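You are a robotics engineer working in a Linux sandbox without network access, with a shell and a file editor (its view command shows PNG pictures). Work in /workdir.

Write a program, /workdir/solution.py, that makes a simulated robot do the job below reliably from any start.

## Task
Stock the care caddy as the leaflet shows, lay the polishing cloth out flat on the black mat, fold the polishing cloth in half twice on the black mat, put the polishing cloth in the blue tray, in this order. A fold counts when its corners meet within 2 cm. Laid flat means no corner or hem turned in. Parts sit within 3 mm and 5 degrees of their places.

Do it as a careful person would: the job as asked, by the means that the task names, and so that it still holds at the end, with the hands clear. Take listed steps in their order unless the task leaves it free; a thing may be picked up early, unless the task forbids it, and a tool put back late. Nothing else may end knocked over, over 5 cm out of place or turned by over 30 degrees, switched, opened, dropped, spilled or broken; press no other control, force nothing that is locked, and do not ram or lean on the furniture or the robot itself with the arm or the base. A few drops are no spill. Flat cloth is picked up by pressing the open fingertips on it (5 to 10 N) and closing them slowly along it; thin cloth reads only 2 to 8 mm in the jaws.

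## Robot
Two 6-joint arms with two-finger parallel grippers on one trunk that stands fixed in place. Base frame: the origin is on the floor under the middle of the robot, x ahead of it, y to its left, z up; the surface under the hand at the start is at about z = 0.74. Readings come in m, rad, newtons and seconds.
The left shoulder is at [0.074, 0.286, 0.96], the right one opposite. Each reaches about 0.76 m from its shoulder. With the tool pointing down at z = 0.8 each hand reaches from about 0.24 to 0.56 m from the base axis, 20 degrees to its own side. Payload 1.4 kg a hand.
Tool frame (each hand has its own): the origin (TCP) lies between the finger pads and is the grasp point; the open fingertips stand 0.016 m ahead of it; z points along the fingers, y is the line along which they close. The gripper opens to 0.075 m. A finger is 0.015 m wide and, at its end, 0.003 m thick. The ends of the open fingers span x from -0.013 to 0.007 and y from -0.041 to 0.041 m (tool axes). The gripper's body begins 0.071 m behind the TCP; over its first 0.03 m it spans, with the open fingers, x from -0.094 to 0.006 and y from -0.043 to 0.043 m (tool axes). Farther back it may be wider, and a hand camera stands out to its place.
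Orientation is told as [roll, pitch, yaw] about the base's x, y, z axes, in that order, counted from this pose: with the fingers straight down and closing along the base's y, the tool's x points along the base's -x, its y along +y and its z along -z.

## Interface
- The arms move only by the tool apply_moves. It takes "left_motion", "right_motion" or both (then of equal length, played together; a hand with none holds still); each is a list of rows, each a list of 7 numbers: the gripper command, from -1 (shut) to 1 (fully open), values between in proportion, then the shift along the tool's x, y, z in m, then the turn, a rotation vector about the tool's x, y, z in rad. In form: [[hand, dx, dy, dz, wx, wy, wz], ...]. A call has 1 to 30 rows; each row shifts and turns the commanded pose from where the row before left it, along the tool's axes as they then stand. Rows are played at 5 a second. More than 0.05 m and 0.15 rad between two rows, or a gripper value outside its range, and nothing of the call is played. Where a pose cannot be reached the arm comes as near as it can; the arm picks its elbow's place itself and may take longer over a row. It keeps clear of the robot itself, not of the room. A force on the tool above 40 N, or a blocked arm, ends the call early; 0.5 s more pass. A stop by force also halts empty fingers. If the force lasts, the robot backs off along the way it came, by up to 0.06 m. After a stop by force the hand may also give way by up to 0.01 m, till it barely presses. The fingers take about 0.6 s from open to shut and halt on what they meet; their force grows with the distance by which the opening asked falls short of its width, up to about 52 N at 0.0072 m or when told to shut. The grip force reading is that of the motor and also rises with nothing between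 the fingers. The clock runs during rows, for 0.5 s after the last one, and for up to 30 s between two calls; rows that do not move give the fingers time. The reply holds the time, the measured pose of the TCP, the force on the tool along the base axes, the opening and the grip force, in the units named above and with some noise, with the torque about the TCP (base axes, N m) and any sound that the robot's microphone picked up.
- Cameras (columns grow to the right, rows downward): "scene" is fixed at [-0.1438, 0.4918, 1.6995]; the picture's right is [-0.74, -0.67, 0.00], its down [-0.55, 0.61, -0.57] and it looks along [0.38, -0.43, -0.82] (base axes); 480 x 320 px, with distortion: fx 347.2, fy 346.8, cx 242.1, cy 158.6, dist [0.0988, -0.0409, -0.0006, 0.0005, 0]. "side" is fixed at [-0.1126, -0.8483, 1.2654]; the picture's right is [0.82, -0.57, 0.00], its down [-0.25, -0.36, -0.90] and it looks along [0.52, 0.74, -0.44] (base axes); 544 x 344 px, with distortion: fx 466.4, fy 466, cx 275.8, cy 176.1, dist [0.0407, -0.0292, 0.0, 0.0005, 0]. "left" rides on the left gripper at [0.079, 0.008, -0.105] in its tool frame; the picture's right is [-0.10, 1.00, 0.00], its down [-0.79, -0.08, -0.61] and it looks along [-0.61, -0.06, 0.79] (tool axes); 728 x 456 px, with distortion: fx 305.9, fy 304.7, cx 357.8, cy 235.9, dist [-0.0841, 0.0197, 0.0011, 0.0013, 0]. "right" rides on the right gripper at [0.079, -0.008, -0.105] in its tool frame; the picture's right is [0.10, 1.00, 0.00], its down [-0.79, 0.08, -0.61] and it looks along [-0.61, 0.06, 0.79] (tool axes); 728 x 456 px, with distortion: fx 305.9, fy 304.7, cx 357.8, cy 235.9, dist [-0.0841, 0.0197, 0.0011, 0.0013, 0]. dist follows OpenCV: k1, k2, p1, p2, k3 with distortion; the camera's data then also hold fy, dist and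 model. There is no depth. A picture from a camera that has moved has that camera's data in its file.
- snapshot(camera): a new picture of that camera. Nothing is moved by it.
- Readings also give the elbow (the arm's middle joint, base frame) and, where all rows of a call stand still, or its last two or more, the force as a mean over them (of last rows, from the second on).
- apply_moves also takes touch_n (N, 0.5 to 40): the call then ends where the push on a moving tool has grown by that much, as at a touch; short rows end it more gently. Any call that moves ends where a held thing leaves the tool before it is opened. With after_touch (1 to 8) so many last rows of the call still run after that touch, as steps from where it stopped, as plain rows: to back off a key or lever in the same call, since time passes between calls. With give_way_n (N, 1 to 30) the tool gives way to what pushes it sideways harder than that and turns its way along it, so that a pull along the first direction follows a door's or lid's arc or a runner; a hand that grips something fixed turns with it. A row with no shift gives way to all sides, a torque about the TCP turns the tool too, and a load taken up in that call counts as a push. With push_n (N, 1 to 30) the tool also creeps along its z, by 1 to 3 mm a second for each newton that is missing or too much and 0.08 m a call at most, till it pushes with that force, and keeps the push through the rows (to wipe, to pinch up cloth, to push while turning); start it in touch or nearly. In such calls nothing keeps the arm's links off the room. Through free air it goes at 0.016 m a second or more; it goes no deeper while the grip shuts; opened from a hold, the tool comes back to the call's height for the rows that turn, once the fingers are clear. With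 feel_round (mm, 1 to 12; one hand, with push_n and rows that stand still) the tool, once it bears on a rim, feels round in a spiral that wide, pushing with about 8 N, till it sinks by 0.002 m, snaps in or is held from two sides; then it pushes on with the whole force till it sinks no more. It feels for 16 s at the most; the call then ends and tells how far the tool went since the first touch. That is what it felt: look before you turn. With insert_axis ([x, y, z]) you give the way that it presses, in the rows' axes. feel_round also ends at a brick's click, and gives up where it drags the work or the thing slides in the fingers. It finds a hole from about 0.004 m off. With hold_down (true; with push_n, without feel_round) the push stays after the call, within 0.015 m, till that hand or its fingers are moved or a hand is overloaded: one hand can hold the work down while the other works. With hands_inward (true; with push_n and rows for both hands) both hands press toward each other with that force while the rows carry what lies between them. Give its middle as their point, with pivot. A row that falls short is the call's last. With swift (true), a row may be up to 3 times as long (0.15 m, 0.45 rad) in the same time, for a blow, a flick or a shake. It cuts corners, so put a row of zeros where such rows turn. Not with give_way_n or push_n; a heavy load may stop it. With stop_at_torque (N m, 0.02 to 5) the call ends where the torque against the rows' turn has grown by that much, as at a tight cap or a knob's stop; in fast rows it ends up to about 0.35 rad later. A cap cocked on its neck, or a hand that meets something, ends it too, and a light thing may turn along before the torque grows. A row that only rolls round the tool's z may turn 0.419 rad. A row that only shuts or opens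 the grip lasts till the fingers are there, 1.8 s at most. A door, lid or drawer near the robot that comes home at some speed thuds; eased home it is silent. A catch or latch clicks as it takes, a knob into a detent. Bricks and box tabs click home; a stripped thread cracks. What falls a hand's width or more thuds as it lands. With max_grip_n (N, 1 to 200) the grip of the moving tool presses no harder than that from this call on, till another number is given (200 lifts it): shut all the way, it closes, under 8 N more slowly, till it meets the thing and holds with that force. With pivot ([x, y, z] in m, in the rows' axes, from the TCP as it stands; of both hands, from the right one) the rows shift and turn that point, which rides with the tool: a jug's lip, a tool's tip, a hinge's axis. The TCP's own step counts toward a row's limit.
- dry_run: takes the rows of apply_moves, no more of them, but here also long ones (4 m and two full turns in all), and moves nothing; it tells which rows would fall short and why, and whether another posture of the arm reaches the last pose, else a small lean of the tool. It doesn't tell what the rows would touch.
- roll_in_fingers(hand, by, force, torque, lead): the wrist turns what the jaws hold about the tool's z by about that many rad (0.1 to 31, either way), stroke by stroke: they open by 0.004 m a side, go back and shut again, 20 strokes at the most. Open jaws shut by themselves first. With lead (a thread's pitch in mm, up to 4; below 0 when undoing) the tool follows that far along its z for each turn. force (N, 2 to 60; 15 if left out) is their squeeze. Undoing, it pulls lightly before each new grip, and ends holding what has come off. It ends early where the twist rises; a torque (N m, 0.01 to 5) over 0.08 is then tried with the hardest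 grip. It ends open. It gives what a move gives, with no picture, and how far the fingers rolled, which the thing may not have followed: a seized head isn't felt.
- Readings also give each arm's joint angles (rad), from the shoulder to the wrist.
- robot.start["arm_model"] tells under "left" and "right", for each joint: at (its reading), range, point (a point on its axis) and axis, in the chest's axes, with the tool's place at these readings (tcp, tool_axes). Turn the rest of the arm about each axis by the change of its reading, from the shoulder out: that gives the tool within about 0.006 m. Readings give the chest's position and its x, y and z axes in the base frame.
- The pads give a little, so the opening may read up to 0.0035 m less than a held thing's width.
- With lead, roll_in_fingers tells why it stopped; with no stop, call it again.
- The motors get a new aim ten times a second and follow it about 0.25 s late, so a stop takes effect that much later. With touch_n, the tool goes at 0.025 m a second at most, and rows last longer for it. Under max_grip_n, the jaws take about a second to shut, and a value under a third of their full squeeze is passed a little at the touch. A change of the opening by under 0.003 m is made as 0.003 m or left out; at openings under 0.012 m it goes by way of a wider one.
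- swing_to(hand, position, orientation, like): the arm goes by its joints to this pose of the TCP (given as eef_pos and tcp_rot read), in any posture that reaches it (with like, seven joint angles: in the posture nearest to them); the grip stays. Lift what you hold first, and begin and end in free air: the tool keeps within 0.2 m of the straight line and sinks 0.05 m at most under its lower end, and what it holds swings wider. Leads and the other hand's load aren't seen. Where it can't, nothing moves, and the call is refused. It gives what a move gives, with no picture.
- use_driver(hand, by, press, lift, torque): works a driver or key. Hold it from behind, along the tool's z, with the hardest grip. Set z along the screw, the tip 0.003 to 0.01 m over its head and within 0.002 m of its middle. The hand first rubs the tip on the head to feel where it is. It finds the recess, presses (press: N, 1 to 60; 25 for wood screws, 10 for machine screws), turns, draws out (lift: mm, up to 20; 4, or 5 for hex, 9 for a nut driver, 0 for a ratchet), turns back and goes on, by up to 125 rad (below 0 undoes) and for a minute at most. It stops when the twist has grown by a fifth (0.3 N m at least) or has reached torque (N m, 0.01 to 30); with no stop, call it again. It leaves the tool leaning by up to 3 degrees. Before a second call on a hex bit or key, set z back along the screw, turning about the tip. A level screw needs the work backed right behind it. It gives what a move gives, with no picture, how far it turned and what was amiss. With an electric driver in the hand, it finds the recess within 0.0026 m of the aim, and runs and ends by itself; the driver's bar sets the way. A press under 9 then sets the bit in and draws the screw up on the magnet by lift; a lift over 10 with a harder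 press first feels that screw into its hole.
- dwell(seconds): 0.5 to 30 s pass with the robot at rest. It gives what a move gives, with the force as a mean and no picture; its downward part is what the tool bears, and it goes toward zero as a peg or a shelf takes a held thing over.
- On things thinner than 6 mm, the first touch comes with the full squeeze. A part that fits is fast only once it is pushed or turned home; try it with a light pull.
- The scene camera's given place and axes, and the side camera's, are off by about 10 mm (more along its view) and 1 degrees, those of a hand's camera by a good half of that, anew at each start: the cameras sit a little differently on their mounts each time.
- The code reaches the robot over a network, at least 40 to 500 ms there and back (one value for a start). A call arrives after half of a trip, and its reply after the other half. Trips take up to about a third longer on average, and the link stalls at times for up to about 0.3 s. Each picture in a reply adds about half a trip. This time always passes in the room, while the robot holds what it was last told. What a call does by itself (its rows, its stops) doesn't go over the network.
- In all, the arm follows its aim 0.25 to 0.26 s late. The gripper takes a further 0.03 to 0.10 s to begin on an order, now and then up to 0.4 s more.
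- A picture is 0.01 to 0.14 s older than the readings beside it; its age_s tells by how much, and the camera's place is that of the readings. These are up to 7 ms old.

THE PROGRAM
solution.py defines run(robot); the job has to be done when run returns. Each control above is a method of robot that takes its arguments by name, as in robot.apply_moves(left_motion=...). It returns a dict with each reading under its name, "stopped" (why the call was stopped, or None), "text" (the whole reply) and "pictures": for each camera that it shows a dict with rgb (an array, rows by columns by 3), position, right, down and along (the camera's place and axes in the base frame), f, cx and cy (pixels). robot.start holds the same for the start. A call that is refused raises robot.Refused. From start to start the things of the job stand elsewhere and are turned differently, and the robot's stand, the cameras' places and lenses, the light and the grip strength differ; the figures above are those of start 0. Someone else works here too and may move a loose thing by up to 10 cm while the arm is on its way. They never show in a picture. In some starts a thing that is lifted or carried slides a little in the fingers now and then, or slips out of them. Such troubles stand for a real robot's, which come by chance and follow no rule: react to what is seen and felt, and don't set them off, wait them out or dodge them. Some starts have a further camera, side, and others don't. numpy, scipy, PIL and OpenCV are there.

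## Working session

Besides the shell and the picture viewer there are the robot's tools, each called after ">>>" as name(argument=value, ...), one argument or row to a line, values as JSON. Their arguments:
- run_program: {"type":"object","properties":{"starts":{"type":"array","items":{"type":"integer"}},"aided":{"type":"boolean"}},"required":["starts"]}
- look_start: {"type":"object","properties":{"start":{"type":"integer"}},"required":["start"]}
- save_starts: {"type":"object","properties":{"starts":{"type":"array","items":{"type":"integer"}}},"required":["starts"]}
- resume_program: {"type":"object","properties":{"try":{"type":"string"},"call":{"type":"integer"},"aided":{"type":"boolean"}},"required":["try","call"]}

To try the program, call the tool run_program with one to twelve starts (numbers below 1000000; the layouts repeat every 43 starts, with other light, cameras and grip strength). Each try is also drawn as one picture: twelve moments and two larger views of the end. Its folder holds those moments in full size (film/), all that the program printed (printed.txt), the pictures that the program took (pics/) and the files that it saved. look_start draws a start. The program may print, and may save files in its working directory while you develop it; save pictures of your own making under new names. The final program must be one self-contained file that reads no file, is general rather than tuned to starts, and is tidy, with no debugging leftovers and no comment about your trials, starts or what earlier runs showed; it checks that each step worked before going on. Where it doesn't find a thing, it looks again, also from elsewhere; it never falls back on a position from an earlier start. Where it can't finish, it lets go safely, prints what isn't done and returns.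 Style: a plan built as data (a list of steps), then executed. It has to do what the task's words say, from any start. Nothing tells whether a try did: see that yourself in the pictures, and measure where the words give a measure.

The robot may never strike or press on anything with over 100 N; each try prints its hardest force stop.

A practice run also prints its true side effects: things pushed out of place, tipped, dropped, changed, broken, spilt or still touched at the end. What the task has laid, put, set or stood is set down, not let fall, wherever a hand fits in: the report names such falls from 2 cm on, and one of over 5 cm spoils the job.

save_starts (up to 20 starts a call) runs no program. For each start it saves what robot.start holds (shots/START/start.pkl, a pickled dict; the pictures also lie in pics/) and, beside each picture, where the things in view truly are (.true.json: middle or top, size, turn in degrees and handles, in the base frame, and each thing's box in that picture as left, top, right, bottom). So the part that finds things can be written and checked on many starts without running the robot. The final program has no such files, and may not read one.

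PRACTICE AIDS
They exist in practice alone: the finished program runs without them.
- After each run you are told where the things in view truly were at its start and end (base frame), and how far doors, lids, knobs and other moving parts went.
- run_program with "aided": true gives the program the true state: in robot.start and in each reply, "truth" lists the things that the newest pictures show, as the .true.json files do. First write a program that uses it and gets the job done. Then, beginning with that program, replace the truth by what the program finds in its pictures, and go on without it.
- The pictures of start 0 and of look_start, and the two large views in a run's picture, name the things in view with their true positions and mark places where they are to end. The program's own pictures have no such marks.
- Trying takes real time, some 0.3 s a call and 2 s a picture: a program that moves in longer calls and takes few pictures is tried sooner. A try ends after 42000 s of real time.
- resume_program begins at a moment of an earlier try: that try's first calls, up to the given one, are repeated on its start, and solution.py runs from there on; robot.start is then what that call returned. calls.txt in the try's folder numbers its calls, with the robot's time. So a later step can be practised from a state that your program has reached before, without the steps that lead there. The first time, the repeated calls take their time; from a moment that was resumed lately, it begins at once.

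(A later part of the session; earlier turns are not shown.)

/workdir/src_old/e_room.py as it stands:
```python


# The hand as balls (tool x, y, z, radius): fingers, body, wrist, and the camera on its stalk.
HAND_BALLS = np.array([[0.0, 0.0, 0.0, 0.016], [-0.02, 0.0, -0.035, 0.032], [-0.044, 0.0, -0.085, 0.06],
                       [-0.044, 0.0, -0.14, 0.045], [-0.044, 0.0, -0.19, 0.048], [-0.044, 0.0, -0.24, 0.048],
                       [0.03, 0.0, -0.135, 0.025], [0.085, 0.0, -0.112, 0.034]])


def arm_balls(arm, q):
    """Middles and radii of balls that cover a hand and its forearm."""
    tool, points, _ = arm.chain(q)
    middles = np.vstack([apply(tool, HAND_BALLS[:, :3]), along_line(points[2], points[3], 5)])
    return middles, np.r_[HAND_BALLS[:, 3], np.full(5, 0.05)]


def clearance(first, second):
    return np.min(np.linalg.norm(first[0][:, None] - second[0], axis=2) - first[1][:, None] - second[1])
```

```bash
cd /workdir; cat src/f_cell.py; sed -n 1,187p src/b_motion.py
```

```text
class Cell:
    """The robot in true coordinates: moves, pictures and the lie of the table."""

    def __init__(self, robot):
        self.rig = Rig(robot)
        self.hands = self.rig.hands
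        self.calibration = Calibration(self.rig)
        self.arms = self.calibration.arms
        self.room = Room()
        self.mat = self.tray = self.caddy = None

    def pose(self, side):
        return self.arms[side].now()

    def tips(self, side):
        return tips_of(self.pose(side))

    def radial(self, side, point):
        return heading(np.asarray(point[:2]) - self.hands[side].arm.base[:2])

    def balls(self, side, poses, width):
        arm = self.hands[side].arm
        return arm_balls(arm, arm.solve(poses), width)

    def bulk(self, side, q, width):
        """The arm's balls both where it truly is and where the robot takes it to be, at one posture or several."""
        model = self.arms[side]
        q = np.atleast_2d(q)
        return arm_balls(model.arm, np.stack([q, q - model.bend(model.loads(q.mean(axis=0)), model.errors)]), width)

    def bulk_at(self, side, poses, width):
        return self.bulk(side, self.hands[side].arm.solve(np.array(poses)), width)

    def room_at(self, side, poses, width, skip=()):
        """How much room the arm has at a pose, or at each of several; -1 where it cannot get there."""
        arm = self.hands[side].arm
        q = arm.solve(poses)
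        return np.where(self.arms[side].allows(q), self.room.clearance(arm_balls(arm, q, width), skip), -1.0)

    def leaning(self, side, point, axes, least=0.0, width=0.0):
        """The pose with the fingertips at this point that leans out from these axes no more than it must."""
        leans = least + np.radians(np.arange(0, 86, 5))
        poses = with_tips_at(point, rot(np.outer(leans, level(self.radial(side, point) - math.pi / 2))) @ axes)
        fitting = np.flatnonzero(self.room_at(side, poses, width) > 0.004)
        return poses[fitting[0]] if len(fitting) else None

    def above(self, side, pose, height):
        """A pose drawn back from this one by that height, leaning out if the arm's reach asks for it."""
        back = -height * unit(pose[:3, 2] - UP)
        found = self.leaning(side, tips_of(pose) + back, pose[:3, :3])
        return self.hands[side].arm.nearest(shifted(pose, back)) if found is None else found

    def stance(self, side, point, yaw=None, least=0.0):
        yaw = self.radial(side, point) if yaw is None else yaw
        pose = self.leaning(side, np.array(point, float), tool_axes(yaw), least)
        if pose is None:
            raise Hindered(f"the {side} hand cannot reach {np.round(point, 2)}")
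        return pose

    def home(self, side):
        middle = 0.0 if self.mat is None else self.mat.place[1]
        return self.stance(side, [0.27, middle + self.hands[side].sign * 0.42, 0.98])

    def move(self, goals, grips=None, **options):
        """Moves the hands to true poses, or through lists of them. Returns why it stopped early, or None."""
        readings = {side: [self.arms[side].reading_for(pose) for pose in (goal if isinstance(goal, list) else [goal])]
                    for side, goal in goals.items()}
        return self.rig.go(readings, grips, **options)

    def can(self, ways, width):
        """Whether the robot itself would let the hands through these poses; a hand with none goes home."""
        paths = {}
        for side in SIDES:
            way = ways.get(side, [self.home(side)])
            point = tips_of(way[0])
            way = [self.stance(side, [max(point[0], 0.28), point[1], max(point[2], 0.88)])] + way
            paths[side] = [(self.arms[side].reading_for(pose), grip_for(width)) for pose in way]
        return self.rig.foresee(paths)

    def shift(self, shifts, grips=None, **options):
        return self.rig.go({side: shifted(self.hands[side].goal, by) for side, by in shifts.items()}, grips, **options)

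    def bend(self, side, changes, **options):
        """Turns joints by each of these changes in turn, leaving the others where friction holds them."""
        hand = self.hands[side]
        return self.rig.go({side: list(hand.arm.forward(hand.arm.solve(hand.goal) + np.array(changes)))}, **options)

    def ground(self, point):
        return MAT_Z if np.all(np.abs(apply(inverse(level_frame(self.mat.place)), point)[:2]) < MAT_HALF) else TABLE_Z

    def set_grips(self, grips, rows=1):
        paths = {}
        for side, grip in grips.items():
            hand = self.hands[side]
            paths[side] = [(hand.goal, g) for g in np.linspace(hand.grip, grip, rows + 1)[1:]]
        return self.rig.play(paths)

    def sweep(self, side, poses):
        """The arm's postures all along its way, by its joints, through these poses."""
        q = self.hands[side].arm.solve(np.array(poses))
        return np.vstack([np.linspace(a, b, 12) for a, b in zip(q, q[1:])])

    def way(self, side, start, goal, width):
        """The shortest of a few ways between two poses that keeps clear of the room."""
        ways = [[goal]]
        for height in (0.86, 0.92, 0.98):
            up, over = [self.leaning(side, at_height(tips_of(pose), max(height, tips_of(pose)[2])), pose[:3, :3], width=width)
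                        for pose in (start, goal)]
            ways += [[pose for pose in via if pose is not None] + [goal] for via in ([up], [over], [up, over])]
        ways.append(ways[-1][:1] + [self.home(side)] + ways[-1][1:])
        rooms = []
        for way in ways:
            room = self.room.clearance(arm_balls(self.hands[side].arm, self.sweep(side, [start] + way), width))
            if room.min() > min(0.02, room[0], room[-1]) - 0.002:
                return way
            rooms.append(room.min())
        return ways[int(np.argmax(rooms))]

    def schedule(self, goals, widths):
        """Stages, each a way for one hand or both, that take the hands to their goals clear of each other."""
        orders = [[goals]] + [[{side: goals[side]} for side in order] for order in (list(goals), list(goals)[::-1])]
        for side in SIDES:
            orders.append([{side: self.home(side)}] + [{s: goals[s]} for s in (other_side(side), side) if s in goals])
        tried = []
        for order in orders:
            now, stages, room = {side: self.pose(side) for side in SIDES}, [], []
            for stage in order:
                ways = {side: self.way(side, now[side], goal, widths[side]) for side, goal in stage.items()}
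                legs = max(len(way) for way in ways.values())
                ends = {**now, **stage}
                sweeps = [self.sweep(side, ([now[side]] + ways.get(side, []) + [ends[side]] * legs)[:legs + 1]) for side in SIDES]
                room += list(between(*[self.bulk(side, q, widths[side]) for side, q in zip(SIDES, sweeps)]).min(axis=0))
                now = ends
                stages.append(ways)
            if min(room) > min(0.015, room[0], room[-1]) - 0.002:
                return stages
            tried.append((min(room), stages))
        return max(tried, key=lambda t: t[0])[1]

    def travel(self, goals, widths=None, speed=0.25, rest=0):
        """Takes the hands through free air to these poses, with their fingers at these widths."""
        grips = {side: grip_for(width) for side, width in (widths or {}).items()}
        for _ in range(3):
            spans = {side: max(hand.width, (widths or {}).get(side, 0.0)) for side, hand in self.hands.items()}
            for stage in self.schedule(goals, spans):
                if self.move(stage, grips, speed=speed, rest=rest, by_joints=True, persist=True):
                    self.shift({side: [0, hand.sign * 0.03, 0.02] for side, hand in self.hands.items()})
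                    break
            if all(np.dot(gap(self.pose(side), goal), (1, 0.2)) < 0.03 for side, goal in goals.items()):
                return
        raise Hindered("a hand could not get to where it was sent")

    def withdraw(self):
        self.travel({side: self.home(side) for side in SIDES}, dict.fromkeys(SIDES, OPEN_WIDTH))

    def is_withdrawn(self):
        return all(gap(self.pose(side), self.home(side))[0] < 0.04 for side in SIDES)

    def look(self, side):
        view = self.arms[side].adopt(View(self.rig.picture(side)))
        other = other_side(side)
        view.hide_balls(*self.balls(other, self.pose(other), self.hands[other].width))
        view.hide_ledge(TRUNK_X + 0.006, TRUNK_Z)
        return view

    def look_at(self, side, point, back, height, yaw=0.0):
        """A picture taken with the open hand this far short of a point, at this height over the table."""
        point = at_height(point, TABLE_Z + height) - back * level(yaw)
        with contextlib.suppress(Hindered):
            self.travel({side: self.stance(side, [max(point[0], 0.25), *point[1:]], yaw)}, {side: OPEN_WIDTH}, rest=1)
        return self.look(side)

    def learn(self, views, landmarks, reaches=(12, 6, 3)):
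        """Fits the arms' errors anew, with what these pictures show of the landmarks."""
        for view in views:
            for landmark in landmarks:
                seen = sight(view, landmark, landmark.place, reaches, [0.01] * 3 + [0.02] * 3)
                if seen and seen[2] > 0.5:
                    self.calibration.note(view, landmark, *seen[:2], landmark.place)
        self.calibration.refit()
        for view in views:
            self.arms[view.side].settle(view)

    def find(self, kind, side, views, hidden=False):
        """The tray or the caddy, on this hand's side of the mat; looks from other places if these pictures do not show it."""
        centre = self.mat.place[:2] + [0.0, self.hands[side].sign * 0.34]
        stances = [(0.03, 0.28, 0.0), (0.1, 0.3, 0.5), (0.1, 0.3, -0.5), (-0.08, 0.24, 0.0)]
        while True:
            score, found = max([(0.0, None)] + [locate(view, kind, centre, 0.19, 30, hidden) for view in views], key=lambda f: f[0])
            if score > 0.3:
                self.room.things[kind.name] = (Rim if kind is Tray else Block)(*found.box())
                return found
            if not stances:
                raise Trouble(f"the {kind.name} was not found")
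            views, hidden = [self.look_at(side, centre, *stances.pop(0))], False

    def find_mat(self):
        views = [self.arms[side].adopt(View(self.rig.robot.start["pictures"][side])) for side in SIDES]
        for side in SIDES + (None,):
            score, place = max((match_rectangle(view, Mat, (0.42, 0.0), 0.25) for view in views), key=lambda m: m[0])
            if score > 0.9:
                self.mat = Mat(place)
                return views
            if side is None:
                raise Trouble("the black mat was not found")
            sign = self.hands[side].sign
            views.append(self.look_at(side, [0.4, sign * 0.12], 0.08, 0.3, -sign * 0.5))

    def survey(self):
        """Finds the mat, learns both arms' errors from views of it, and finds what stands round it."""
        views = self.find_mat()
        middle = self.mat.place
        for back, out, z, lean, turn in [(0.10, 0.20, 0.95, 0, -45), (0.12, 0.13, 1.06, 15, -10),
                                         (0.16, 0.14, 0.93, 0, 30), (-0.02, 0.20, 0.95, 0, -55)]:
            goals = {}
            for side, hand in self.hands.items():
                point = [max(middle[0] - back, 0.27), middle[1] + hand.sign * out, z - 0.016]
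                yaw = self.radial(side, point) + hand.sign * math.radians(turn)
                goals[side] = self.stance(side, point, yaw, math.radians(lean))
            self.travel(goals, rest=1)
            views += [self.look(side) for side in SIDES]
        for view in views:
            score, place = match_rectangle(view, Mat, middle, 0.06)
            seen = score > 0.9 and sight(view, self.mat, place, (25, 14, 8, 4, 3), [0.02] * 3 + [0.05] * 3)
            if seen and seen[2] > 0.5:
                self.calibration.note(view, self.mat, *seen[:2], place)
        self.learn(views, [])
        self.calibration.sightings.clear()
        self.learn(views, [self.mat])
        score, foot = match_leaflet(views, self.mat)
        if score < 0.4:
            score, foot = match_leaflet(views + [self.look_at("right", middle, 0.08, 0.3, 0.0)], self.mat)
        if score >= 0.4:
            sheet = frame(rot(foot[2] * UP) @ rot([0, 0.32, 0]), at_height(foot, TABLE_Z))
            self.room.things["leaflet"] = Block(sheet @ frame(np.eye(3), [0.045, 0, 0.14]), (0.05, LEAFLET_WIDTH / 2 + 0.02, 0.15))
        for side, hand in self.hands.items():
            beside = frame(np.eye(3), [0.5, self.mat.place[1] + hand.sign * 0.79, 0.72])
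            self.room.things[side + " bench"] = Block(beside, (0.4, 0.2, 0.1))
        self.tray = self.find(Tray, "left", views)
        self.caddy = self.find(Caddy, "right", views)


class Trouble(Exception):
    """A step that cannot be finished."""


class Hindered(Trouble):
    """A move that the arms could not make."""


class Hand:
    """What one hand was last told, and what it last read."""

    FRICTION = np.array([0.0035, 0.010, 0.011, 0.007, 0.005, 0.006])

    def __init__(self, start, side):
        self.side = side
        self.sign = 1.0 if side == "left" else -1.0
        self.arm = Kinematics(start, side)
        self.read(start)
        self.goal = self.arm.first.copy()
        self.aim = self.arm.first.copy()
        self.lead = np.zeros(6)
        self.grip = 1.0

    def read(self, reply):
        name = self.side
        self.q = np.array(reply[name + "_joint angles"], float)[Kinematics.JOINTS]
        axes = Rotation.from_euler("xyz", reply[name + "_tcp_rot"]).as_matrix() @ FINGERS_DOWN
        self.pose = frame(axes, reply[name + "_eef_pos"])
        self.width = reply[name + "_gripper_width"]
        self.force = np.array(reply.get(name + "_mean force", reply[name + "_ft_force"]), float)

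    def allow_for(self, error):
        """Takes it that the hand stands this far off its goal, so that the next move makes up for it."""
        self.goal, self.aim = shifted(self.goal, error), shifted(self.aim, error)

    def commands(self, path):
        """For each (pose, grip): the pose to command, led by as much as the joints trail, and that lead."""
        q, lead, result = self.arm.solve(self.goal), self.lead, []
        for pose, _ in path:
            new = self.arm.solve(pose)
            lead = np.clip(lead + 12 * (new - q), -self.FRICTION, self.FRICTION)
            q = new
            result.append((self.arm.forward(q + lead) @ inverse(self.arm.forward(q)) @ pose, lead))
        return result


def grip_for(width):
    return float(np.clip(2 * width / OPEN_WIDTH - 1, -1, 1))


def gap(a, b):
    """Distance and angle between two poses."""
    return np.linalg.norm(a[:3, 3] - b[:3, 3]), np.linalg.norm(rotvec(a[:3, :3].T @ b[:3, :3]))


class Rig:
    """Turns poses in the robot's readings into rows, and keeps track of the commanded poses."""

    def __init__(self, robot):
        self.robot = robot
        self.hands = {side: Hand(robot.start, side) for side in SIDES}
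        self.reply = robot.start
        self.rows_played = self.legs_left = 0

    def take(self, reply):
        self.reply = reply
        for hand in self.hands.values():
            hand.read(reply)
        return reply

    def play(self, paths, **options):
        """Plays lists of (pose, grip), one row each. Returns why it stopped early, or None."""
        count = max(len(path) for path in paths.values())
        for first in range(0, count, 30):
            motions, parts = {}, {}
            for side, path in paths.items():
                hand = self.hands[side]
                part = [(hand.arm.nearest(pose), grip) for pose, grip in (path + path[-1:] * count)[first:min(first + 30, count)]]
                parts[side] = [(*row, *command) for row, command in zip(part, hand.commands(part))]
                rows, last = [], hand.aim
                for _, grip, aim, _ in parts[side]:
                    step = inverse(last) @ aim
                    six = np.r_[step[:3, 3], rotvec(step[:3, :3])]
                    six /= max(1.0, np.linalg.norm(six[:3]) / 0.049, np.linalg.norm(six[3:]) / 0.148)
                    rows.append([float(v) for v in (grip, *six)])
                    last = last @ nudge(six)
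                parts[side][-1] = (*parts[side][-1][:2], last, parts[side][-1][3])
                motions[side + "_motion"] = rows
            reply = self.take(self.robot.apply_moves(**motions, **options))
            why = reply["stopped"] or " ".join(reply[key] for key in reply if "out of reach" in key)
            row = re.search(r"row (\d+)", why)
            played = int(row[1]) - 1 if row else min(29, count - first - 1)
            astray = [self.follow(self.hands[side], part[min(played, len(part) - 1)], options) for side, part in parts.items()]
            if why or any(astray):
                self.rows_played = first + played
                return why or "a hand fell short of its path"
        return None

    def follow(self, hand, row, options):
        """Works out where a call that ended in this row left the commanded pose; true if the hand is far off it."""
        hand.goal, hand.grip, hand.aim, hand.lead = row
        distance, angle = gap(hand.goal, hand.pose)
        astray = angle > 0.1 or (distance > 0.03 + max(hand.force[2], 0.0) / 500 and "push_n" not in options)
        if astray or self.reply["stopped"] or any(key.startswith(hand.side) and "out of reach" in key for key in self.reply):
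            hand.goal, hand.aim, hand.lead = hand.pose.copy(), hand.pose.copy(), np.zeros(6)
        elif "push_n" in options:
            along = hand.goal[:3, 2]
            off = along * (along @ (hand.pose[:3, 3] - hand.goal[:3, 3]))
            hand.goal, hand.aim = shifted(hand.goal, off), shifted(hand.aim, off + 0.002 * along)
        return astray

    def route(self, goals, grips=None, speed=0.2, by_joints=False):
        """Rows that take the hands together through their lists of poses, and the leg that each row is on."""
        paths, legs = {side: [] for side in goals}, []
        last = {side: self.hands[side].goal for side in goals}
        for leg in range(max(len(goal) for goal in goals.values())):
            ends = {side: goal[min(leg, len(goal) - 1)] for side, goal in goals.items()}
            curves = {side: self.curve(self.hands[side], last[side], end, by_joints) for side, end in ends.items()}
            rows = 1
            for curve in curves.values():
                poses = [curve(s) for s in np.linspace(0, 1, 7)]
                distance, angle = 6 * np.max([gap(a, b) for a, b in zip(poses, poses[1:])], axis=0)
                rows = max(rows, math.ceil(distance / min(0.035, speed / 5) - 1e-6), math.ceil(angle / 0.11))
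            for side, curve in curves.items():
                grip = (grips or {}).get(side, self.hands[side].grip)
                paths[side] += [(curve((i + 1) / rows), grip) for i in range(rows)]
            legs += [leg] * rows
            last = ends
        return paths, legs

    @staticmethod
    def curve(hand, a, b, by_joints):
        """The way from pose a to b: straight where the arm can do that, else by its joints."""
        qa, qb = hand.arm.solve(a), hand.arm.solve(b)
        if by_joints or not hand.arm.allows(hand.arm.solve(blend(a, b, 0.5))):
            return lambda s: hand.arm.forward(qa + s * (qb - qa))
        return lambda s: blend(a, b, s)

    def go(self, goals, grips=None, speed=0.2, rest=0, by_joints=False, persist=False, **options):
        """Moves through the poses; with persist, on to the end even if something slips from a hand."""
        goals = {side: goal if isinstance(goal, list) else [goal] for side, goal in goals.items()}
        paths, legs = self.route(goals, grips, speed, by_joints)
        stopped = self.play({side: path + path[-1:] * rest for side, path in paths.items()}, **options)
        leg = legs[min(self.rows_played, len(legs) - 1)]
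        self.legs_left = legs[-1] - leg if stopped else 0
        if persist and stopped and "left the tool" in stopped:
            return self.go({side: goal[min(leg, len(goal) - 1):] for side, goal in goals.items()},
                           grips, speed, rest, by_joints, persist, **options)
        if not stopped and not options:
            for side in goals:
                hand = self.hands[side]
                if hand.pose[2, 3] > MAT_Z + 0.1:
                    turn = rot(0.2 * rotvec(hand.pose[:3, :3] @ hand.goal[:3, :3].T))
                    hand.aim = frame(turn @ hand.aim[:3, :3], hand.aim[:3, 3] + 0.3 * (hand.pose[:3, 3] - hand.goal[:3, 3]))
        return stopped

    def trim(self, sides, within=0.0015, tries=3):
        """Works the hands onto their goals against the joints' friction."""
        for _ in range(tries):
            paths = {}
            for side in sides:
                hand = self.hands[side]
                error = hand.pose[:3, 3] - hand.goal[:3, 3]
                if np.linalg.norm(error) > within and hand.force[2] < 5:
                    paths[side] = [(hand.goal, hand.grip)]
                    hand.allow_for(error)
            if not paths or self.play(paths):
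                return

    def foresee(self, paths):
        """Whether the robot finds every (pose, grip) of these lists in reach, once it has got to the first."""
        motions, count = {}, max(len(path) for path in paths.values())
        for side, path in paths.items():
            path = (path + path[-1:] * count)[:count]
            steps = [inverse(a) @ b for a, (b, _) in zip([self.hands[side].aim] + [pose for pose, _ in path], path)]
            motions[side + "_motion"] = [[float(v) for v in (grip, *step[:3, 3], *rotvec(step[:3, :3]))]
                                         for step, (_, grip) in zip(steps, path)]
        try:
            text = self.robot.dry_run(**motions)["text"]
        except self.robot.Refused:
            return False
        return all(rows.strip() == "1" for rows in re.findall(r"fall short: row ([\d, ]+)", text))

    def picture(self, camera):
        return self.robot.snapshot(camera=camera)["pictures"][camera]
```

```bash
cd /workdir; grep -E "^(42[6-9]|43[0-3]) " runs/168_start4/calls.log | cut -c1-200; echo; grep -E "^(9[3-9]|10[0-2]) " runs/168_start5/calls.log | cut -c1-200; cat src/e_room.py; grep -E "^(430) " runs/168_start4/calls.txt | cut -c1-300; cat runs/168_start4/printed.txt | tail -5; python3 - <<'E'
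import pickle,glob
for r,n in (('168_start4',419),('168_start5',91)):
    f=[f for f in sorted(glob.glob(f'/workdir/runs/{r}/views/*.pkl')) if int(f.split('/')[-1].split('_')[0])<=n+3][-1]
    d=pickle.load(open(f,'rb')); print(f,d['mat']); 
    for k,t in d['truth'].items(): print('  ',k,t.get('centre'),t.get('size'),t.get('tilt'))
E
```

```text
426 689.8 go l tips [476,-55,7] aim [-2,2,-10] F [-4.1,2.5,6.2] w 44.9 tilt -2 | r tips [270,-387,236] aim [-1,0,-4] F [0.6,-0.1,-0.9] w 74.9 tilt -2 |
427 692.6 gather l tips [477,-56,7] aim [-4,4,-21] F [-2.1,1.8,5.6] w 1.3 tilt -4 | r tips [270,-387,235] aim [-1,0,-4] F [-0.0,-0.1,0.2] w 74.9 tilt -2 |
428 693.6 go l tips [469,-50,31] aim [4,-2,-46] F [0.7,-0.6,0.4] w 1.3 tilt 7 | r tips [270,-387,235] aim [-1,0,-4] F [0.1,0.8,0.4] w 74.9 tilt -2 |
429 700.3 go l tips [439,92,167] aim [32,-141,-118] F [0.2,-0.3,0.9] w 1.3 tilt 20 | r tips [270,-387,235] aim [0,0,-4] F [0.1,-0.8,0.5] w 74.9 tilt -2 |
430 703.3 go l tips [351,-101,9] aim [84,189,150] F [-0.6,-0.2,1.7] w 1.3 tilt 18 | r tips [270,-387,235] aim [0,0,-4] F [-0.2,0.3,-0.4] w 74.9 tilt -3 |
431 705.1 let_go l tips [354,-103,10] aim [-3,2,-1] F [0.9,-1.7,0.2] w 45.5 tilt 29 | r tips [270,-387,235] aim [0,0,-4] F [-1.2,1.1,-0.2] w 74.9 tilt -3 |
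432 706.1 go l tips [354,-98,66] aim [-3,-3,-57] F [-0.9,0.7,-0.4] w 45.5 tilt 18 | r tips [270,-387,235] aim [0,0,-4] F [0.3,0.2,-0.6] w 74.9 tilt -3 |
433 710.0 go l tips [300,241,316] aim [58,-339,-239] F [0.8,-1.0,0.8] w 74.9 tilt 156 | r tips [294,-177,318] aim [-24,-210,-86] F [0.0,-0.5,-0.3] w 74.9 tilt -116 |

95 183.2 go l tips [431,-91,10] aim [-24,-12,52] F [-0.8,-0.2,0.5] w 44.9 tilt 13 | r tips [304,-260,12] aim [-16,18,48] F [0.4,-0.7,1.7] w 44.8 tilt -11 |
96 184.5 trim l tips [427,-103,10] aim [2,16,-8] F [-0.8,-0.4,-0.4] w 44.9 tilt 5 | r tips [309,-250,8] aim [-11,-10,0] F [0.8,-1.0,0.6] w 44.8 tilt -2 |
97 185.7 trim l tips [425,-101,6] aim [1,-3,2] F [2.4,-2.0,-0.1] w 44.9 tilt 5 | r tips [301,-251,8] aim [13,2,-1] F [1.3,0.0,0.0] w 44.8 tilt -5 |
98 186.9 trim l tips [422,-98,6] aim [3,-4,2] F [1.6,-1.9,-1.1] w 44.9 tilt 10 | r tips [306,-251,10] aim [-8,-1,-1] F [-1.6,0.1,1.0] w 44.8 tilt -8 |
99 188.3 go l tips [422,-98,6] aim [-1,-1,5] F [0.4,0.2,6.0] w 44.9 tilt 10 | r tips [306,-251,3] aim [0,-1,5] F [-0.6,-0.2,8.2] w 44.7 tilt -4 |
100 189.7 go l tips [424,-97,6] aim [-1,-1,0] F [2.0,-1.1,0.9] w 44.9 tilt 1 | r tips [306,-251,3] aim [0,0,0] F [1.0,0.3,0.4] w 44.8 tilt -1 |
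101 191.0 go l tips [424,-97,4] aim [-1,0,2] F [-1.2,-0.2,8.4] w 44.8 tilt -1 | r tips [306,-251,3] aim [-2,0,2] F [-5.0,-1.9,22.2] w 44.4 tilt 3 |
102 194.5 gather l tips [425,-98,5] aim [-4,4,-22] F [-1.0,0.9,6.6] w 6.0 tilt -2 | r tips [308,-253,4] aim [-8,1,-14] F [-4.2,-1.3,23.0] w 6.6 tilt -0 |


# Balls (x, y, z, radius; tool axes) that cover a finger from its inner face outward, and the rest of the hand.
FINGER_BALLS = np.array([[x, y, z, radius] for xs, y, z, radius in [
    ((0.004, -0.002), 0.0, 0.013, 0.003), ((0.003, -0.005, -0.012), 0.001, 0.0, 0.004),
    ((0.002, -0.010, -0.022), 0.003, -0.013, 0.005), ((-0.001, -0.017, -0.033), 0.008, -0.03, 0.008),
    ((-0.004, -0.026, -0.046), 0.012, -0.052, 0.012)] for x in xs])
HAND_BALLS = np.array([[x, y, -0.083, 0.021] for x in (-0.012, -0.044, -0.076) for y in (-0.03, 0.0, 0.03)] + [
    [-0.044, 0.0, -0.11, 0.042], [-0.044, 0.0, -0.166, 0.045], [-0.044, 0.0, -0.216, 0.05],
    [0.03, 0.0, -0.135, 0.022], [0.085, 0.0, -0.115, 0.026]])
FINGER_BALL_COUNT = 2 * len(FINGER_BALLS)
ARMS_MARGIN = 0.025
TRUNK_X, TRUNK_Z = 0.163, 0.86


def arm_balls(arm, q, width):
    """Middles and radii of balls that cover a hand and its forearm, at one set of joint angles or several."""
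    fingers = [FINGER_BALLS * [1, sign, 1, 1] + [0, sign * width / 2, 0, 0] for sign in (-1, 1)]
    balls = np.vstack(fingers + [HAND_BALLS])
    tool, points, _ = arm.chain(q)
    elbow, wrist = points[..., 2:3, :], points[..., 3:4, :]
    forearm = elbow + np.linspace(0, 1, 5)[:, None] * (wrist - elbow)
    return np.concatenate([apply(tool, balls[:, :3]), forearm], -2), np.r_[balls[:, 3], 0.06, 0.042, 0.042, 0.042, 0.04]


def between(first, second):
    """The least room between the balls of two arms, for each of their postures."""
    distances = np.linalg.norm(first[0][..., :, None, :] - second[0][..., None, :, :], axis=-1)
    return np.min(distances - first[1][:, None] - second[1], axis=(-2, -1)) - ARMS_MARGIN


def beyond(offsets):
    """Distance from a solid, given how far a point lies outside each of its faces."""
    return np.linalg.norm(np.maximum(offsets, 0), axis=-1) + np.minimum(offsets.max(axis=-1), 0)


class Block:
    def __init__(self, pose, half):
        self.pose, self.half = pose, np.array(half, float)

    def distance(self, points):
        return beyond(np.abs(apply(inverse(self.pose), points)) - self.half)

    def corners(self):
        return apply(self.pose, self.half * [[x, y, z] for x in (-1, 1) for y in (-1, 1) for z in (-1, 1)])


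class Rim(Block):
    """The four walls of a tray."""

    def distance(self, points):
        inner = np.abs(apply(inverse(self.pose), points))[..., :2] - self.half[:2] + 0.008
        return np.maximum(super().distance(points), -inner.max(axis=-1))


class Post:
    """A cylinder that stands on this pose."""

    def __init__(self, pose, radius, height):
        self.pose, self.radius, self.height = pose, radius, height

    def distance(self, points):
        x, y, z = np.moveaxis(apply(inverse(self.pose), points), -1, 0)
        return beyond(np.stack([np.hypot(x, y) - self.radius, np.abs(z - self.height / 2) - self.height / 2], -1))

    def corners(self):
        return apply(self.pose, np.vstack([z * UP + self.radius * circle(10) for z in (0.0, self.height)]))


class Room:
    """What the arms must keep clear of; slack is how far they may come into the margin round the robot's own body."""

    BODY = {"robot": Block(standing([TRUNK_X - 0.2, 0.0, TRUNK_Z - 0.2]), (0.208, 0.43, 0.208)),
            "left shoulder": Post(standing([0.06, 0.3, 0.72]), 0.06, 0.3), "right shoulder": Post(standing([0.06, -0.3, 0.72]), 0.06, 0.3)}

    def __init__(self):
        self.things, self.slack = dict(self.BODY), 0.0

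    def distance(self, points, skip=()):
        return np.min([thing.distance(points) + self.slack * (name in self.BODY)
                       for name, thing in self.things.items() if name not in skip], axis=0)

    def clearance(self, balls, skip=()):
        middles, radii = balls
        height = middles[..., 2] - MAT_Z
        height[..., :FINGER_BALL_COUNT] += 0.025
        return np.min(np.minimum(height, self.distance(middles, skip)) - radii, axis=-1)
430 703.3 s apply_moves
/workdir/runs/168_start4/views/421_left.pkl [ 0.35878838  0.03159062 -0.00731174]
   floor oil bottle [0.307, -0.371, 0.79] [0.038, 0.038, 0.1] 0
   beeswax jar [0.217, -0.405, 0.76] [0.054, 0.054, 0.04] 0
   felt buffer [0.242, -0.295, 0.764] [0.044, 0.044, 0.048] 0
   light stain pot [0.311, -0.217, 0.763] [0.03, 0.03, 0.047] 0
   dark stain pot [0.202, -0.18, 0.763] [0.03, 0.03, 0.047] 0
   polishing cloth [0.387, -0.02, 0.758] None None
   black mat None [0.38, 0.37] None
   tray None [0.199, 0.199] None
   care caddy [0.423, -0.295, 0.753] [0.176, 0.136, 0.026] 0
   blue tray [0.282, 0.381, 0.75] [0.205, 0.205, 0.02] 0
   leaflet [0.706, -0.135, 0.873] [0.42, 0.193, 0.265] 0
   shipping label [0.323, 0.655, 0.815] [0.076, 0.114, 0.0] 0
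   label feeder [0.349, 0.655, 0.777] [0.12, 0.118, 0.075] 0
   red tape gun [0.357, 0.784, 0.769] [0.307, 0.125, 0.058] 0
   yellow plug [0.33, -0.64, 0.747] [0.014, 0.014, 0.054] 90
   yellow lead [0.231, -0.61, 0.743] None None
   gypsum cube [0.423, -0.648, 0.775] [0.071, 0.071, 0.071] 0
   red plug [0.33, -0.724, 0.747] [0.014, 0.014, 0.054] 90
   cement cube [0.423, -0.726, 0.775] [0.071, 0.071, 0.071] 0
/workdir/runs/168_start5/views/094_right.pkl [ 0.36604343 -0.06621686  0.01097657]
   floor oil bottle [0.219, -0.456, 0.79] [0.038, 0.038, 0.1] 0
   beeswax jar [0.288, -0.432, 0.76] [0.054, 0.054, 0.04] 0
   felt buffer [0.3, -0.551, 0.764] [0.044, 0.044, 0.048] 0
   light stain pot [0.24, -0.352, 0.763] [0.03, 0.03, 0.047] 0
   dark stain pot [0.279, -0.297, 0.763] [0.03, 0.03, 0.047] 0
   polishing cloth [0.287, -0.101, 0.752] None None
   black mat None [0.38, 0.37] None
   tray None [0.199, 0.199] None
   care caddy [0.423, -0.395, 0.753] [0.176, 0.136, 0.026] 0
   blue tray [0.283, 0.285, 0.75] [0.205, 0.205, 0.02] 0
   leaflet [0.679, -0.193, 0.873] [0.42, 0.193, 0.265] 0
   shipping label [0.323, 0.555, 0.815] [0.076, 0.114, 0.0] 0
   label feeder [0.349, 0.555, 0.777] [0.12, 0.118, 0.075] 0
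   red tape gun [0.357, 0.684, 0.769] [0.307, 0.125, 0.058] 0
   yellow plug [0.33, -0.68, 0.747] [0.014, 0.014, 0.054] 90
   yellow lead [0.231, -0.71, 0.743] None None
   gypsum cube [0.423, -0.748, 0.775] [0.071, 0.071, 0.071] 0
   red plug [0.33, -0.824, 0.747] [0.014, 0.014, 0.054] 90
   cement cube [0.423, -0.826, 0.775] [0.071, 0.071, 0.071] 0
```

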